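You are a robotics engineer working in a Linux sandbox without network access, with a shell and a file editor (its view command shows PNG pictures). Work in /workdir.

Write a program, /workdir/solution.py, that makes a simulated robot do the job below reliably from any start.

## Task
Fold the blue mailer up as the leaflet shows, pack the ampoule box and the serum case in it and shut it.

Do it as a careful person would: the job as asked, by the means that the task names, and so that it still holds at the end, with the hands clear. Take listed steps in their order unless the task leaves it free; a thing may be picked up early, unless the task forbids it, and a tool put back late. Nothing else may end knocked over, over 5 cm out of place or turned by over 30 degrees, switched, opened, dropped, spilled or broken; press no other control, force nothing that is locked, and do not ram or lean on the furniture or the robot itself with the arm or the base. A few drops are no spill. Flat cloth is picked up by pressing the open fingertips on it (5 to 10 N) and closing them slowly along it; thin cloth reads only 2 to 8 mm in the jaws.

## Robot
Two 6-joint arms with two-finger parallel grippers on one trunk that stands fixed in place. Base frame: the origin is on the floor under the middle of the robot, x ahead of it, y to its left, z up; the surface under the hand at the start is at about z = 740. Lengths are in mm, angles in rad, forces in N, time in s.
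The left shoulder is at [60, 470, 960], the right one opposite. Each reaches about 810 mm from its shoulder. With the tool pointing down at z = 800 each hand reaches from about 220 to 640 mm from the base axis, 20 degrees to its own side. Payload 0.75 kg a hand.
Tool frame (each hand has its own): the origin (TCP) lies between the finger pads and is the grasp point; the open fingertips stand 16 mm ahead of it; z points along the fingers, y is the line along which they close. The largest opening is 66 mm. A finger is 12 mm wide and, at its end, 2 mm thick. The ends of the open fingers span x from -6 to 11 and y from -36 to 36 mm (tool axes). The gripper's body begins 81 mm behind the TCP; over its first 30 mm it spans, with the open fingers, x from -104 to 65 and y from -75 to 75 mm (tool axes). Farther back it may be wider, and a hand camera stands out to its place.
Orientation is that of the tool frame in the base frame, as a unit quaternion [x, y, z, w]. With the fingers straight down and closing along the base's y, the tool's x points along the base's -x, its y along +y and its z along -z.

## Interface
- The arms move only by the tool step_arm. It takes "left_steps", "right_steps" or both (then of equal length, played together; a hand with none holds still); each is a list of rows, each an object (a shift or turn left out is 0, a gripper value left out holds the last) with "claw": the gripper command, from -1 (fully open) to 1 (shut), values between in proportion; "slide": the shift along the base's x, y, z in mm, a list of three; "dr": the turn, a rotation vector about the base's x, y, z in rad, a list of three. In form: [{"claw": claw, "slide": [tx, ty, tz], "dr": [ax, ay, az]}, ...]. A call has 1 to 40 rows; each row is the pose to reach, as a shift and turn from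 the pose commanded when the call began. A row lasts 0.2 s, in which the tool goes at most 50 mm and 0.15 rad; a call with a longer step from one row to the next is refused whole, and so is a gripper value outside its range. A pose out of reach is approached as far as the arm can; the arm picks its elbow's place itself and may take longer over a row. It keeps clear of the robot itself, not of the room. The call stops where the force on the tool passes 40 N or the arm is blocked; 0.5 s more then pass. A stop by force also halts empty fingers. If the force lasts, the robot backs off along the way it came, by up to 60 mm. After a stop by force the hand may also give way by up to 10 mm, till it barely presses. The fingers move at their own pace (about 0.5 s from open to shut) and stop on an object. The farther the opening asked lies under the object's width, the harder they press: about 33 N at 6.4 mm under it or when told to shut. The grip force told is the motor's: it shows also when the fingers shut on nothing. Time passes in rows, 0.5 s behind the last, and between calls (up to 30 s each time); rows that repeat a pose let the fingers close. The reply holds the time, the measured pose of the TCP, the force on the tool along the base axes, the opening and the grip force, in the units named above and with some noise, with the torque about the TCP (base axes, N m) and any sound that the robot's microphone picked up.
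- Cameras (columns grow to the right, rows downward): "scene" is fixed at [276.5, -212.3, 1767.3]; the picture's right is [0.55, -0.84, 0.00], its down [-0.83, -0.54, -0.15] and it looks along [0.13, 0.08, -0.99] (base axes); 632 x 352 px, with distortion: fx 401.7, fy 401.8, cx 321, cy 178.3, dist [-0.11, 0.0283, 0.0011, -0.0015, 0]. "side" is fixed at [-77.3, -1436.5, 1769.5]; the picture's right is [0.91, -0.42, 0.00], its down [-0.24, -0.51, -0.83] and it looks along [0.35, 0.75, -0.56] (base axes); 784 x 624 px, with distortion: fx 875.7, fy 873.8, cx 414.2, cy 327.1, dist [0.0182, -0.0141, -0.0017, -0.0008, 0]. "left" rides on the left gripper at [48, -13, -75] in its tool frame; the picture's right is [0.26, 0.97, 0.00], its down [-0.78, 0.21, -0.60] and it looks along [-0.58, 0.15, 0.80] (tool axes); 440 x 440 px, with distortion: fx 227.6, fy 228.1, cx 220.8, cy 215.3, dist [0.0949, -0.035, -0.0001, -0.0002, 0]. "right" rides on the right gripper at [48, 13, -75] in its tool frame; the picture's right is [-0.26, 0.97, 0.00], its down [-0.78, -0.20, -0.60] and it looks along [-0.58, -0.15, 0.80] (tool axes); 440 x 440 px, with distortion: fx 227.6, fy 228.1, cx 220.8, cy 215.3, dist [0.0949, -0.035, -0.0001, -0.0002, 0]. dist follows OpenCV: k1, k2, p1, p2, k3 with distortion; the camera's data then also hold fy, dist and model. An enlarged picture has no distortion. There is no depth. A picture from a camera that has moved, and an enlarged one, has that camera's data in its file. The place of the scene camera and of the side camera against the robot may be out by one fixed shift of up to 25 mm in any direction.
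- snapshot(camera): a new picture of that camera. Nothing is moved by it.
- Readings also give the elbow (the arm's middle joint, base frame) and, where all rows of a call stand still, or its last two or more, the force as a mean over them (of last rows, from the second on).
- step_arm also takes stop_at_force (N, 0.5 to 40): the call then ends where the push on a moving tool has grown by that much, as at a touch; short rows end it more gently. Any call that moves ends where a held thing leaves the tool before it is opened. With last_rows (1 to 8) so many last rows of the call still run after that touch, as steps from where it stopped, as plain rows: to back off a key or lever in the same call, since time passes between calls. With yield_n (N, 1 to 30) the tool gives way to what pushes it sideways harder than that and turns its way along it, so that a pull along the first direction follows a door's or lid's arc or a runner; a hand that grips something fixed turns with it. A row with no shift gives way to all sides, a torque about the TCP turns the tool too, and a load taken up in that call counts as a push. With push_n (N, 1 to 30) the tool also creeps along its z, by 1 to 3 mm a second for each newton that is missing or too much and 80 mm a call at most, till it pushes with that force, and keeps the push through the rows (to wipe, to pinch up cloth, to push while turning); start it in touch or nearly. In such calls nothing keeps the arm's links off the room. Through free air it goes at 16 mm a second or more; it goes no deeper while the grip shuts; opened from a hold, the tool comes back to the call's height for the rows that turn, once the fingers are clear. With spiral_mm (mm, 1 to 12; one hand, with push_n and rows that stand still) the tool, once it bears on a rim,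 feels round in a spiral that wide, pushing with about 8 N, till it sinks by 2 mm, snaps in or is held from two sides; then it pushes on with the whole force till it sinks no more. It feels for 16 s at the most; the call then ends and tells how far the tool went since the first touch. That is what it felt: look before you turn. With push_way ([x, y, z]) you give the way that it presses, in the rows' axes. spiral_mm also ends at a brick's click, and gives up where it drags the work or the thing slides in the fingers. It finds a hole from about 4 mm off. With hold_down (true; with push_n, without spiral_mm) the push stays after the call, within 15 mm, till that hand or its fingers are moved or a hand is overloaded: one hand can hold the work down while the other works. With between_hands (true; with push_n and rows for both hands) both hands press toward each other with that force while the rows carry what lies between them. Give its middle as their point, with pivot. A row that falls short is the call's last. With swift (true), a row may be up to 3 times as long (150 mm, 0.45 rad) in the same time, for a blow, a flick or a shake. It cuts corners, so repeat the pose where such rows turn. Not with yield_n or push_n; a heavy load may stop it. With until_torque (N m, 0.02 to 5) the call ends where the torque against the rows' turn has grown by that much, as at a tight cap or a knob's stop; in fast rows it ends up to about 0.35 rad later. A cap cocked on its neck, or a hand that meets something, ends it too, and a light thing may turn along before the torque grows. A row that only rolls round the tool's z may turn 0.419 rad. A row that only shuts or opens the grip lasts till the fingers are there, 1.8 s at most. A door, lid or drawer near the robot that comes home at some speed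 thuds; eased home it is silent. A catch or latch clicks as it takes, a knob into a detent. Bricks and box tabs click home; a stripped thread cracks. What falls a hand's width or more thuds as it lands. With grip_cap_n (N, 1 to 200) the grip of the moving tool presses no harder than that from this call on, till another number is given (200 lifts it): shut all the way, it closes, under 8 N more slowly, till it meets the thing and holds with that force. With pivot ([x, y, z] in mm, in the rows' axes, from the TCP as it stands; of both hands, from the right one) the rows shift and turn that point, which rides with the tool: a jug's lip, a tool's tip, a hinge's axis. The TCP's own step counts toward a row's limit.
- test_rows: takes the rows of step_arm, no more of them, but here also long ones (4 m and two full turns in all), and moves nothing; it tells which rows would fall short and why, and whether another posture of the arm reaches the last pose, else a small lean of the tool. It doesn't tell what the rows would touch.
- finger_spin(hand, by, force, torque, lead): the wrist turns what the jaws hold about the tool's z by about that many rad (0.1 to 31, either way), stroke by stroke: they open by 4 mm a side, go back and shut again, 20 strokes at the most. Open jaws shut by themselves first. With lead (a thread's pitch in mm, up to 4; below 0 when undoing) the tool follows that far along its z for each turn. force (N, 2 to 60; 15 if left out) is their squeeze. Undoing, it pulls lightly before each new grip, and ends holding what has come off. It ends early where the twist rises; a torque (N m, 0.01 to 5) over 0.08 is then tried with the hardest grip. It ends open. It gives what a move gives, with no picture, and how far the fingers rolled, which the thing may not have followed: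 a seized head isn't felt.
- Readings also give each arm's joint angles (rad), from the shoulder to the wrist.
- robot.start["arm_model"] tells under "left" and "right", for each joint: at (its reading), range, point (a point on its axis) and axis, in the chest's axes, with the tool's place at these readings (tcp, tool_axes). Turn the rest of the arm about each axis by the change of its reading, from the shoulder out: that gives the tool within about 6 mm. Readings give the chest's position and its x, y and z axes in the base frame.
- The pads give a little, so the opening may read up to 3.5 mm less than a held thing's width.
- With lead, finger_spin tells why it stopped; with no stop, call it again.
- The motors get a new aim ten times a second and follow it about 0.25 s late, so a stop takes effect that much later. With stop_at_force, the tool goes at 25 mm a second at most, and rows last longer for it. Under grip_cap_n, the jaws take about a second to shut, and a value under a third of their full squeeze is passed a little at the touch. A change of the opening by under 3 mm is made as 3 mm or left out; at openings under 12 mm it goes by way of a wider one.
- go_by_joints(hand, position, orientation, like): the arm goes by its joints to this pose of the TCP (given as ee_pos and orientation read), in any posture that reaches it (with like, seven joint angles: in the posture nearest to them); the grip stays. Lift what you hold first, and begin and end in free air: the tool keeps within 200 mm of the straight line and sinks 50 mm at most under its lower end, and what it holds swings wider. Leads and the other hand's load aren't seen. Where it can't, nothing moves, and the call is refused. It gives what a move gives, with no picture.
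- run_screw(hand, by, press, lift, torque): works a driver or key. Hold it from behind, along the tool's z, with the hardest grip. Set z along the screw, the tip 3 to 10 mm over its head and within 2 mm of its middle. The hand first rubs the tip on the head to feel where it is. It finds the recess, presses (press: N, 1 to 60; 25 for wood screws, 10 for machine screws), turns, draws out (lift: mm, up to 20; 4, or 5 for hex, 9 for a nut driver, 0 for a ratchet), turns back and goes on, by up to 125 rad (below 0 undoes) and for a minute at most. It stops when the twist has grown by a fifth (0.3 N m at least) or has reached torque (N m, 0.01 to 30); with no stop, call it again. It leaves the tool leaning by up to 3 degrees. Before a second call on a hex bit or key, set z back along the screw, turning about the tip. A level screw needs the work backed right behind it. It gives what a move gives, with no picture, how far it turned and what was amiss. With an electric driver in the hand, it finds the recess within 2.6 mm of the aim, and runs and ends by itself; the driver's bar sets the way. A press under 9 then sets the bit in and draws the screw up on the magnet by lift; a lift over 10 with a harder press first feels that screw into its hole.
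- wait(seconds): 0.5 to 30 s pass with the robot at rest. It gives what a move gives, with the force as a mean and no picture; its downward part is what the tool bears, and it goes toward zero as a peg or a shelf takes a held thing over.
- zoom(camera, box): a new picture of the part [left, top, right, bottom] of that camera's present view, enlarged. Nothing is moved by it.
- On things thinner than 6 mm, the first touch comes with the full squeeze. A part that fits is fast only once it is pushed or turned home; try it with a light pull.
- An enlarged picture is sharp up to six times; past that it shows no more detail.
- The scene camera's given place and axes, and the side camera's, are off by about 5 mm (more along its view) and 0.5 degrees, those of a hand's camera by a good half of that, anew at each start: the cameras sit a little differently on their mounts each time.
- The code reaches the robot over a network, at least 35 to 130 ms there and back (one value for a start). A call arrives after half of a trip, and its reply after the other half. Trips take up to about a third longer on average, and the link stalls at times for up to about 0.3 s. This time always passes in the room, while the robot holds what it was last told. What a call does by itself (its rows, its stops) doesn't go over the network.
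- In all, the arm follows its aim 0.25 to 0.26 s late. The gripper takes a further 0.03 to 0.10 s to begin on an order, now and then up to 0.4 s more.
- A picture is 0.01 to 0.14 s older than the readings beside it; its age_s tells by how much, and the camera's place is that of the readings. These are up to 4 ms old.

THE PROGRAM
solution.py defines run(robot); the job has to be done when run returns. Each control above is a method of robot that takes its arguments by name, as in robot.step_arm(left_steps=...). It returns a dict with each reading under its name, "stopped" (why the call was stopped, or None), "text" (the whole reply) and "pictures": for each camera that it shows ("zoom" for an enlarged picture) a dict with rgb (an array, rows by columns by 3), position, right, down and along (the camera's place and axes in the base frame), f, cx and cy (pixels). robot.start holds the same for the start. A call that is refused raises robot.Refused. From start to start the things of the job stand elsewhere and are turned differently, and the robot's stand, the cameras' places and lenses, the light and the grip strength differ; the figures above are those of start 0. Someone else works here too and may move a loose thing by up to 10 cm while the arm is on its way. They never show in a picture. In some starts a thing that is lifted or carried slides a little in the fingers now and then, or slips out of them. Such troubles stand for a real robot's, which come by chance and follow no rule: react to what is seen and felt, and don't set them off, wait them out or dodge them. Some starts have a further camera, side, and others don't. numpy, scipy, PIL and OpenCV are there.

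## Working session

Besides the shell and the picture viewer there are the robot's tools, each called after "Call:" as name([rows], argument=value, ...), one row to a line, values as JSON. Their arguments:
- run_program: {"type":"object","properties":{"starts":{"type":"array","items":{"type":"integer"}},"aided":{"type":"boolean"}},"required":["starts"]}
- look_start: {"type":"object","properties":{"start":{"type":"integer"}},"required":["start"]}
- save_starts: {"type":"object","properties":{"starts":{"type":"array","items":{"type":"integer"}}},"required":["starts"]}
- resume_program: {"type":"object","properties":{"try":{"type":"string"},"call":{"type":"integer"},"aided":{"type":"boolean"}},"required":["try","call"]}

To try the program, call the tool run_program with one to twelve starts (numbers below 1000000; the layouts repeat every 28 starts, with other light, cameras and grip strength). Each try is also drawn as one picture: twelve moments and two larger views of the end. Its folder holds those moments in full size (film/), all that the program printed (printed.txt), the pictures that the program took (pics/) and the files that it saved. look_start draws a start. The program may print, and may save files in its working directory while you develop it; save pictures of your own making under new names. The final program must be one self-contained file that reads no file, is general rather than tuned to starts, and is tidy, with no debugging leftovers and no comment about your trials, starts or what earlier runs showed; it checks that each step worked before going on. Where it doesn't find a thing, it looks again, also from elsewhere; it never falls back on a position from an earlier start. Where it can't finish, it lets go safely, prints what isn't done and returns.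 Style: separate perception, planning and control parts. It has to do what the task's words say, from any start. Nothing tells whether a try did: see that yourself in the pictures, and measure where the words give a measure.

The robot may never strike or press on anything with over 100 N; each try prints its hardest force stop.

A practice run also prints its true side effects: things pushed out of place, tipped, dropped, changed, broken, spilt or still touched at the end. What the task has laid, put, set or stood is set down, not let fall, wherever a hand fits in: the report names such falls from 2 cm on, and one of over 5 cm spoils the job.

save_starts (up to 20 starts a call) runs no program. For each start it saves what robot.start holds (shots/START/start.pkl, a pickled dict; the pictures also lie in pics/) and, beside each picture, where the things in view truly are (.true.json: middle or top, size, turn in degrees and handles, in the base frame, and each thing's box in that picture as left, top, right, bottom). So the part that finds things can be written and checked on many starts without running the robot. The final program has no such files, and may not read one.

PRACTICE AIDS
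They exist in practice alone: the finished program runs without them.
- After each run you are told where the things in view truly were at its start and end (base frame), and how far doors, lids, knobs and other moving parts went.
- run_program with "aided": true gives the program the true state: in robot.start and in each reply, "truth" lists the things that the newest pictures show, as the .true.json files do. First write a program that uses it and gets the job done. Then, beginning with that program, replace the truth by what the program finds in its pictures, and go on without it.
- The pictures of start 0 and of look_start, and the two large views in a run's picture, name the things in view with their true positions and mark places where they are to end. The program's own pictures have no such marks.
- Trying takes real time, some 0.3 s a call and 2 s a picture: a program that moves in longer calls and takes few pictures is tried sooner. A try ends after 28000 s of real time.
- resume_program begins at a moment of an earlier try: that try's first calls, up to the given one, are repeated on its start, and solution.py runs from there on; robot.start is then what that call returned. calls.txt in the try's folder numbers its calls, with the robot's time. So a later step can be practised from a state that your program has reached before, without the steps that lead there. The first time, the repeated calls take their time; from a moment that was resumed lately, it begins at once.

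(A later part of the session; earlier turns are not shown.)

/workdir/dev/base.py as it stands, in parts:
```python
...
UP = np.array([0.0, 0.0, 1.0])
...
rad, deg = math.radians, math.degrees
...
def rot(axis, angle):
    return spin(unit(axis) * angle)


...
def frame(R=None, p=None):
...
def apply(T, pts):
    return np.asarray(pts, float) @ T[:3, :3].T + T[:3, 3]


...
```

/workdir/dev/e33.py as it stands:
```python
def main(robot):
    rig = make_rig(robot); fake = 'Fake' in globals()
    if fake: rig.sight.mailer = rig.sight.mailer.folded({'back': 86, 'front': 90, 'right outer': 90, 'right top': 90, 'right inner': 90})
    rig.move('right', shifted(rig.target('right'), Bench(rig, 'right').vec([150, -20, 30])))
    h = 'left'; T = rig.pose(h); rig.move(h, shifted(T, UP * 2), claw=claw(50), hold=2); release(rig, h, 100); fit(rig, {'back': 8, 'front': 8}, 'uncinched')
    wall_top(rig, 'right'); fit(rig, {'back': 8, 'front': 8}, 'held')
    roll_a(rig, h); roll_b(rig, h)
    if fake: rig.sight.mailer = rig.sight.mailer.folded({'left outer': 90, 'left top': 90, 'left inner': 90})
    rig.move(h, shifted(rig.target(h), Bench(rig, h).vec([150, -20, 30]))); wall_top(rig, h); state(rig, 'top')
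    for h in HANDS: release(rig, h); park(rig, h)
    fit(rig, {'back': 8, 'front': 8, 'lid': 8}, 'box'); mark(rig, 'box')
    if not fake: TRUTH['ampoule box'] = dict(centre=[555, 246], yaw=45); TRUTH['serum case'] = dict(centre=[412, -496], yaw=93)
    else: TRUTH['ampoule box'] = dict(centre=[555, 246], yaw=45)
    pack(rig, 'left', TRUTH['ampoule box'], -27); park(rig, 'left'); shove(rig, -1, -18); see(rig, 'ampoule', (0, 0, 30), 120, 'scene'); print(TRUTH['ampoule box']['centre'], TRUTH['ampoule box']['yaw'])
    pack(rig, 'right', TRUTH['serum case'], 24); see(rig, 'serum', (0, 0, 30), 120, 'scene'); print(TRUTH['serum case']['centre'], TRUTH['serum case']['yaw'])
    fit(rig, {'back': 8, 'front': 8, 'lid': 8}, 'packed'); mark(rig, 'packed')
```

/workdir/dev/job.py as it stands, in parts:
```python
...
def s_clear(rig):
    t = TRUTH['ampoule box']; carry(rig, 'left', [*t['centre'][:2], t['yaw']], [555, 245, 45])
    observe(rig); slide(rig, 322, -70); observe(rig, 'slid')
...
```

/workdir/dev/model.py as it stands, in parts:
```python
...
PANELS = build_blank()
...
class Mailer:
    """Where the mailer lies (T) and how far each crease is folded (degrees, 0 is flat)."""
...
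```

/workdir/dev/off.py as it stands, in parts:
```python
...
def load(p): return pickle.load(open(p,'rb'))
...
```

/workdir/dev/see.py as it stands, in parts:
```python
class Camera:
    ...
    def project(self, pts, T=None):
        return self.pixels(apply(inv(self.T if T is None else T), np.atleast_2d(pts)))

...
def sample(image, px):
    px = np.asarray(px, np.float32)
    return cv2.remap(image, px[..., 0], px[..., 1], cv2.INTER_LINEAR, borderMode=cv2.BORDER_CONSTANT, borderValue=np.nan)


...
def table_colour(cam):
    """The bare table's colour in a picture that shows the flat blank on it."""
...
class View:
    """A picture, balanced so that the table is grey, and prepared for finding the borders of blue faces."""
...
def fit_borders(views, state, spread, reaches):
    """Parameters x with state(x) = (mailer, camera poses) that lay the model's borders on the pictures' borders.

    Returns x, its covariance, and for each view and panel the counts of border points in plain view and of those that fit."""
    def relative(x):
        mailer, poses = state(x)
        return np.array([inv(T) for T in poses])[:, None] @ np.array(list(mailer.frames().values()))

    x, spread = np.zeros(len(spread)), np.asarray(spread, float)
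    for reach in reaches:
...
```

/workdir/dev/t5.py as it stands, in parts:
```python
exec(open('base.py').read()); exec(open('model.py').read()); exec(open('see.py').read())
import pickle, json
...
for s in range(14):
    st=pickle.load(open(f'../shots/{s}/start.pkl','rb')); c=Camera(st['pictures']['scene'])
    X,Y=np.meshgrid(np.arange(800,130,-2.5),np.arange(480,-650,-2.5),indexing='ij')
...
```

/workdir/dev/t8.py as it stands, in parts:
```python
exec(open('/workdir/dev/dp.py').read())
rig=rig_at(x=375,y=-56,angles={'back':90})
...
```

View /workdir/tmp/a.png

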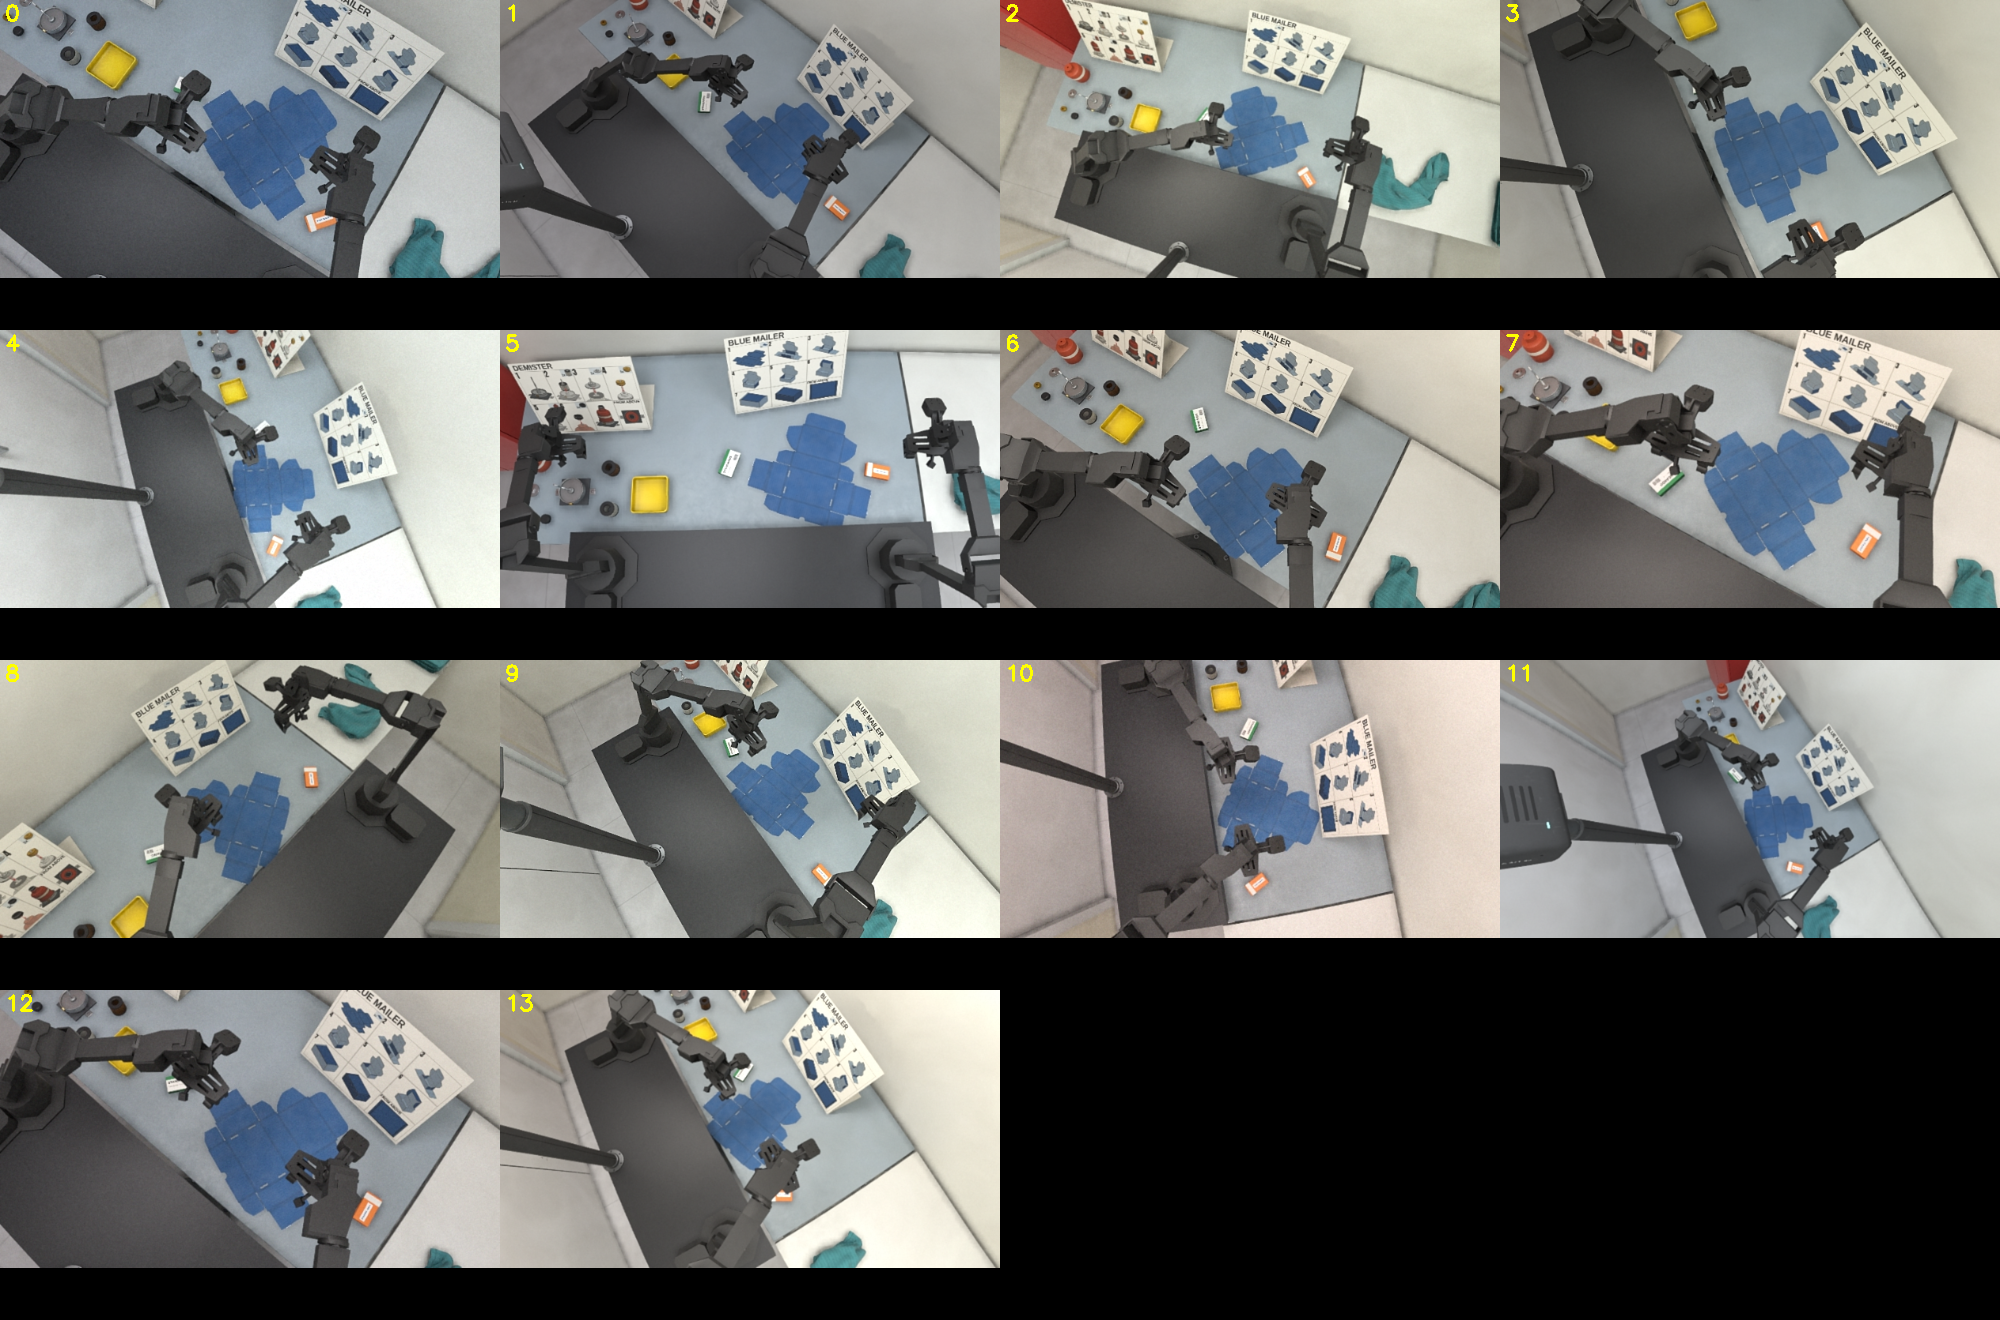

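```bash
cd /workdir; df -h . | tail -1; du -sh runs; cat > dev/t9.py <<'E'
import pickle, json, glob
exec(''.join(open('/workdir/dev/'+f).read() for f in ('base.py','model.py','see.py')))
ims=[]; crops=[]
for s in range(14):
    st=pickle.load(open(f'shots/{s}/start.pkl','rb'))
    T={}
    for f in glob.glob(f'shots/{s}/pics/*.true.json'):
        d=json.load(open(f)); 
        for t in (d if isinstance(d,list) else d.get('things',d)): T[t['name']]=t
    cam=Camera(st['pictures']['scene']); grey=table_colour(cam); v=View('scene',cam,grey)
    g=np.mgrid[800:100:-2.5,560:-620:-2.5]; P=np.column_stack([g[0].ravel(),g[1].ravel(),np.full(g[0].size,740)])
    im=np.nan_to_num(sample(v.rgb,cam.project(P).reshape(*g[0].shape,2))).clip(0,255).astype(np.uint8)[:,:,::-1].copy()
    px=lambda x,y:(int((560-y)/2.5),int((800-x)/2.5))
    m=Mailer(frame(rot(UP,rad(-90)),[322,-70,740]))
    for n,p in PANELS.items(): cv2.polylines(im,[np.array([px(*apply(m.T,[*q,0])[:2]) for q in p.rings[0]])],True,(0,0,255),1)
    cv2.circle(im,px(555,245),22,(0,200,0),1); cv2.putText(im,str(s),(5,20),0,.7,(0,255,255),2); ims.append(im)
    print(s,grey.round(),end=' ')
    for n in ('ampoule box','serum case'):
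        for cn in ('scene','left','right'):
            try: d=json.load(open(glob.glob(f'shots/{s}/pics/*{cn}.true.json')[0]))
            except IndexError: continue
            for t in (d if isinstance(d,list) else d.get('things',d)):
                if t['name']==n and cn!='scene' and len(crops)<16:
                    c=Camera(st['pictures'][cn]); w=View(cn,c,table_colour(c)); b=t['box']; u,vv=int((b[0]+b[2])/2),int((b[1]+b[3])/2)
                    cr=cv2.getRectSubPix(w.rgb.clip(0,255).astype(np.uint8),(118,118),(u,vv)); crops.append(cv2.resize(cr[:,:,::-1],(118,140)))
print()
H,W=ims[0].shape[:2]
crops+=[0*crops[0]]*(16-len(crops))
ims+=[np.vstack([np.hstack(crops[k:k+4]),np.hstack(crops[k+4:k+8])]) for k in (0,8)]
cv2.imwrite('tmp/a.png',np.vstack([np.hstack(ims[i:i+4]) for i in range(0,16,4)]))
E
python3 dev/t9.py
```

```text
/dev/vda        252G  3.0G   79G   4% /
1.4G	runs
0 [146. 158. 168.] Traceback (most recent call last):
  File "/workdir/dev/t9.py", line 24, in <module>
    c=Camera(st['pictures'][cn]); w=View(cn,c,table_colour(c)); b=t['box']; u,vv=int((b[0]+b[2])/2),int((b[1]+b[3])/2)
                                                                  ~^^^^^^^
KeyError: 'box'
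```

View /workdir/tmp/a.png

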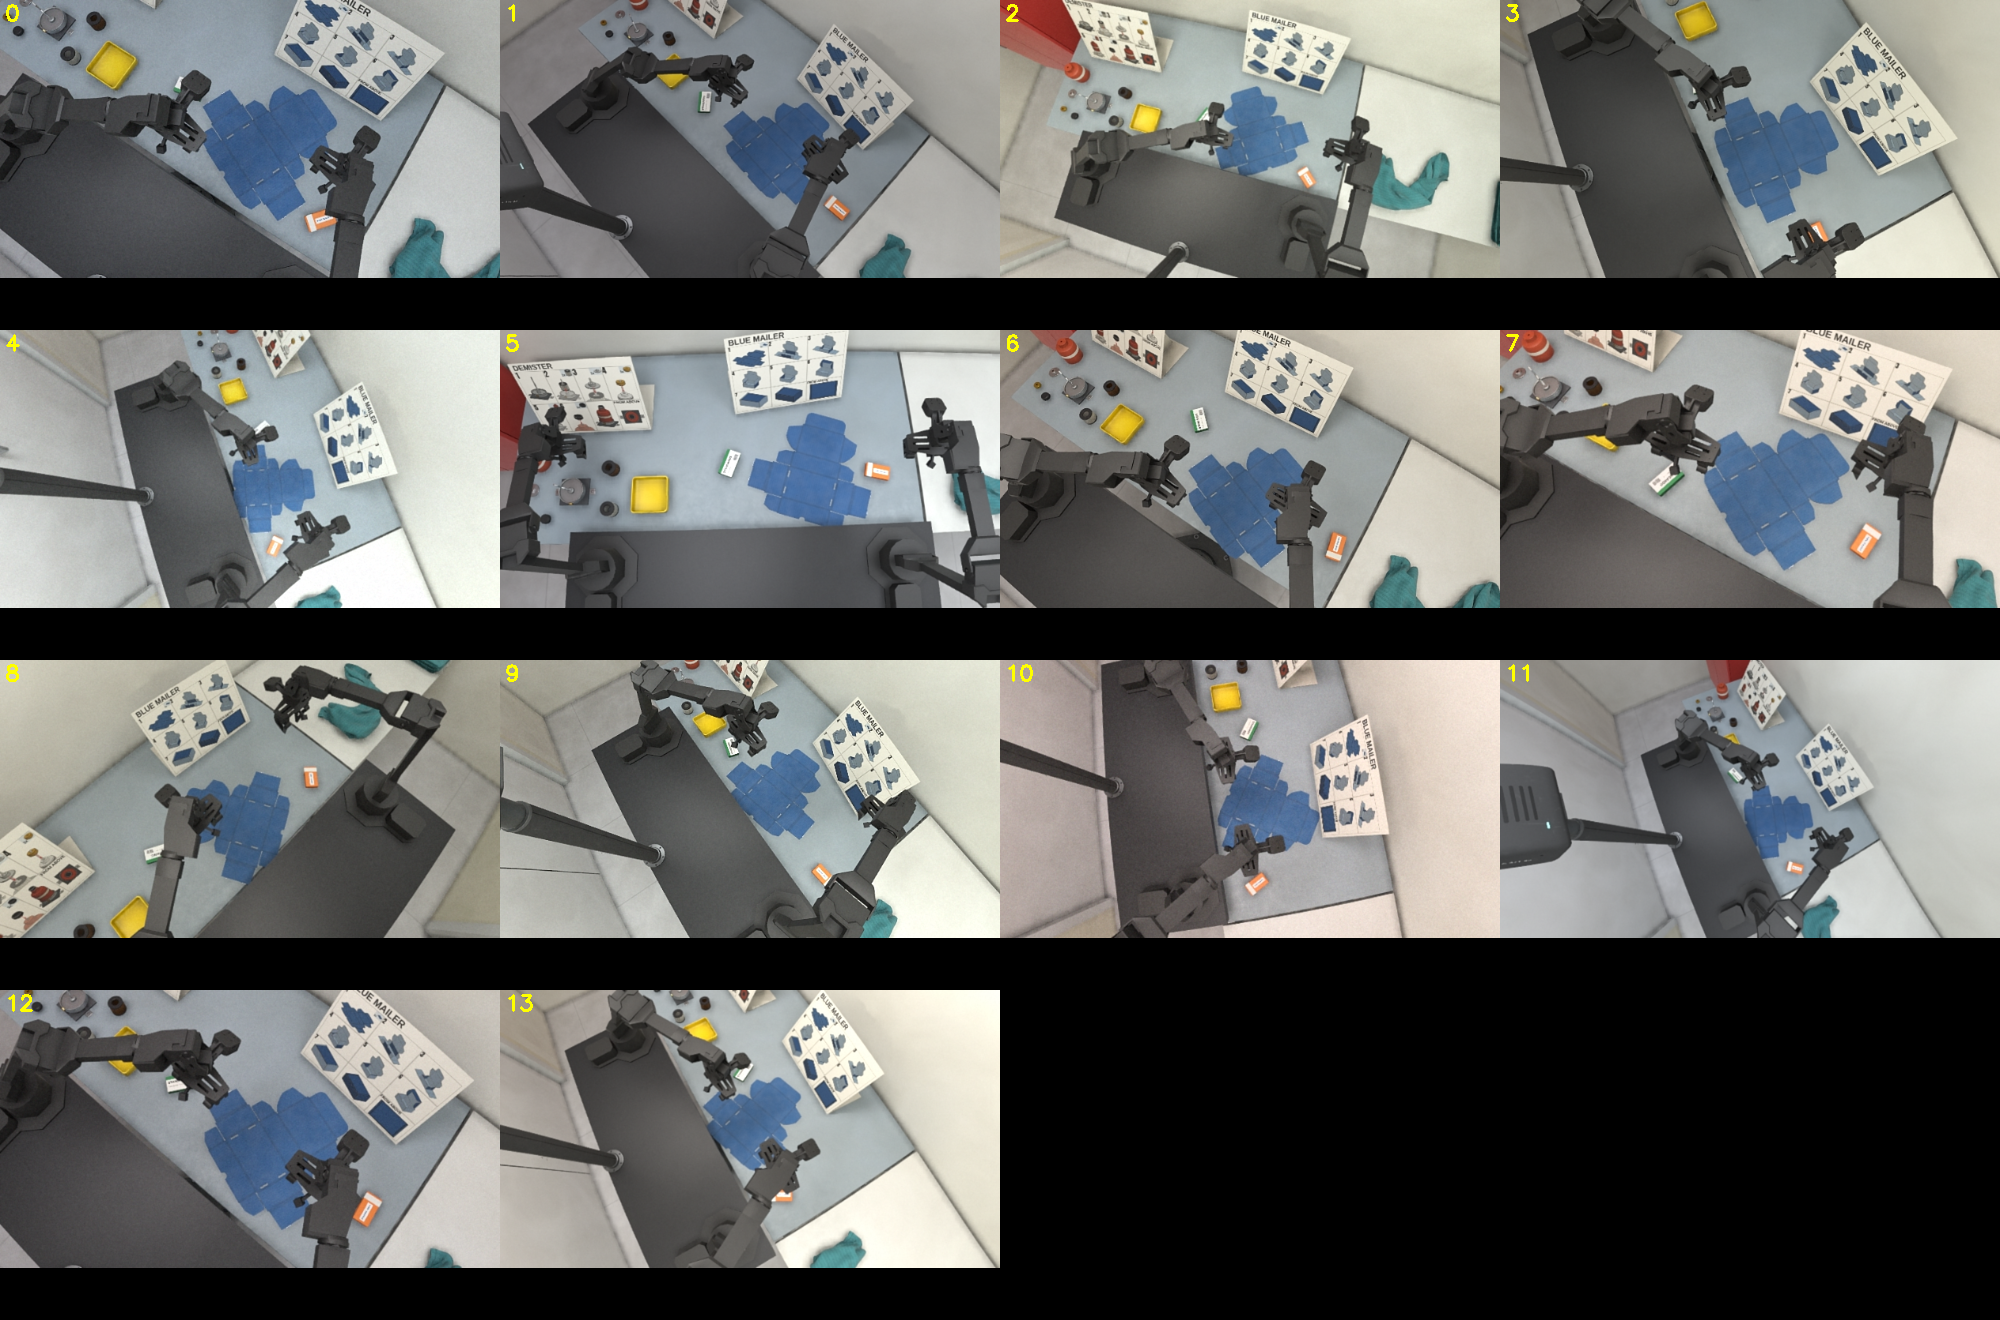

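```bash
cd /workdir; sed -i "s/b=t\['box'\]; u,vv=int((b\[0\]+b\[2\])\/2),int((b\[1\]+b\[3\])\/2)/u,vv=map(int,c.project(t['centre'])[0])/" dev/t9.py; rm tmp/a.png; python3 dev/t9.py && python3 -c "
import cv2; a=cv2.imread('/workdir/tmp/a.png'); print(a.shape); cv2.imwrite('/workdir/tmp/a.png', cv2.resize(a,None,fx=.85,fy=.85,interpolation=cv2.INTER_AREA))"
```

```text
0 [146. 158. 168.] 1 [128. 135. 141.] 2 [179. 189. 185.] 3 [153. 162. 160.] 4 [178. 192. 199.] 5 [172. 185. 194.] 6 [152. 157. 155.] 7 [178. 181. 179.] 8 [147. 155. 153.] 9 [169. 182. 182.] 10 [173. 172. 173.] 11 [153. 166. 174.] 12 [149. 154. 159.] 13 [180. 187. 187.] 
(1120, 1888, 3)
```

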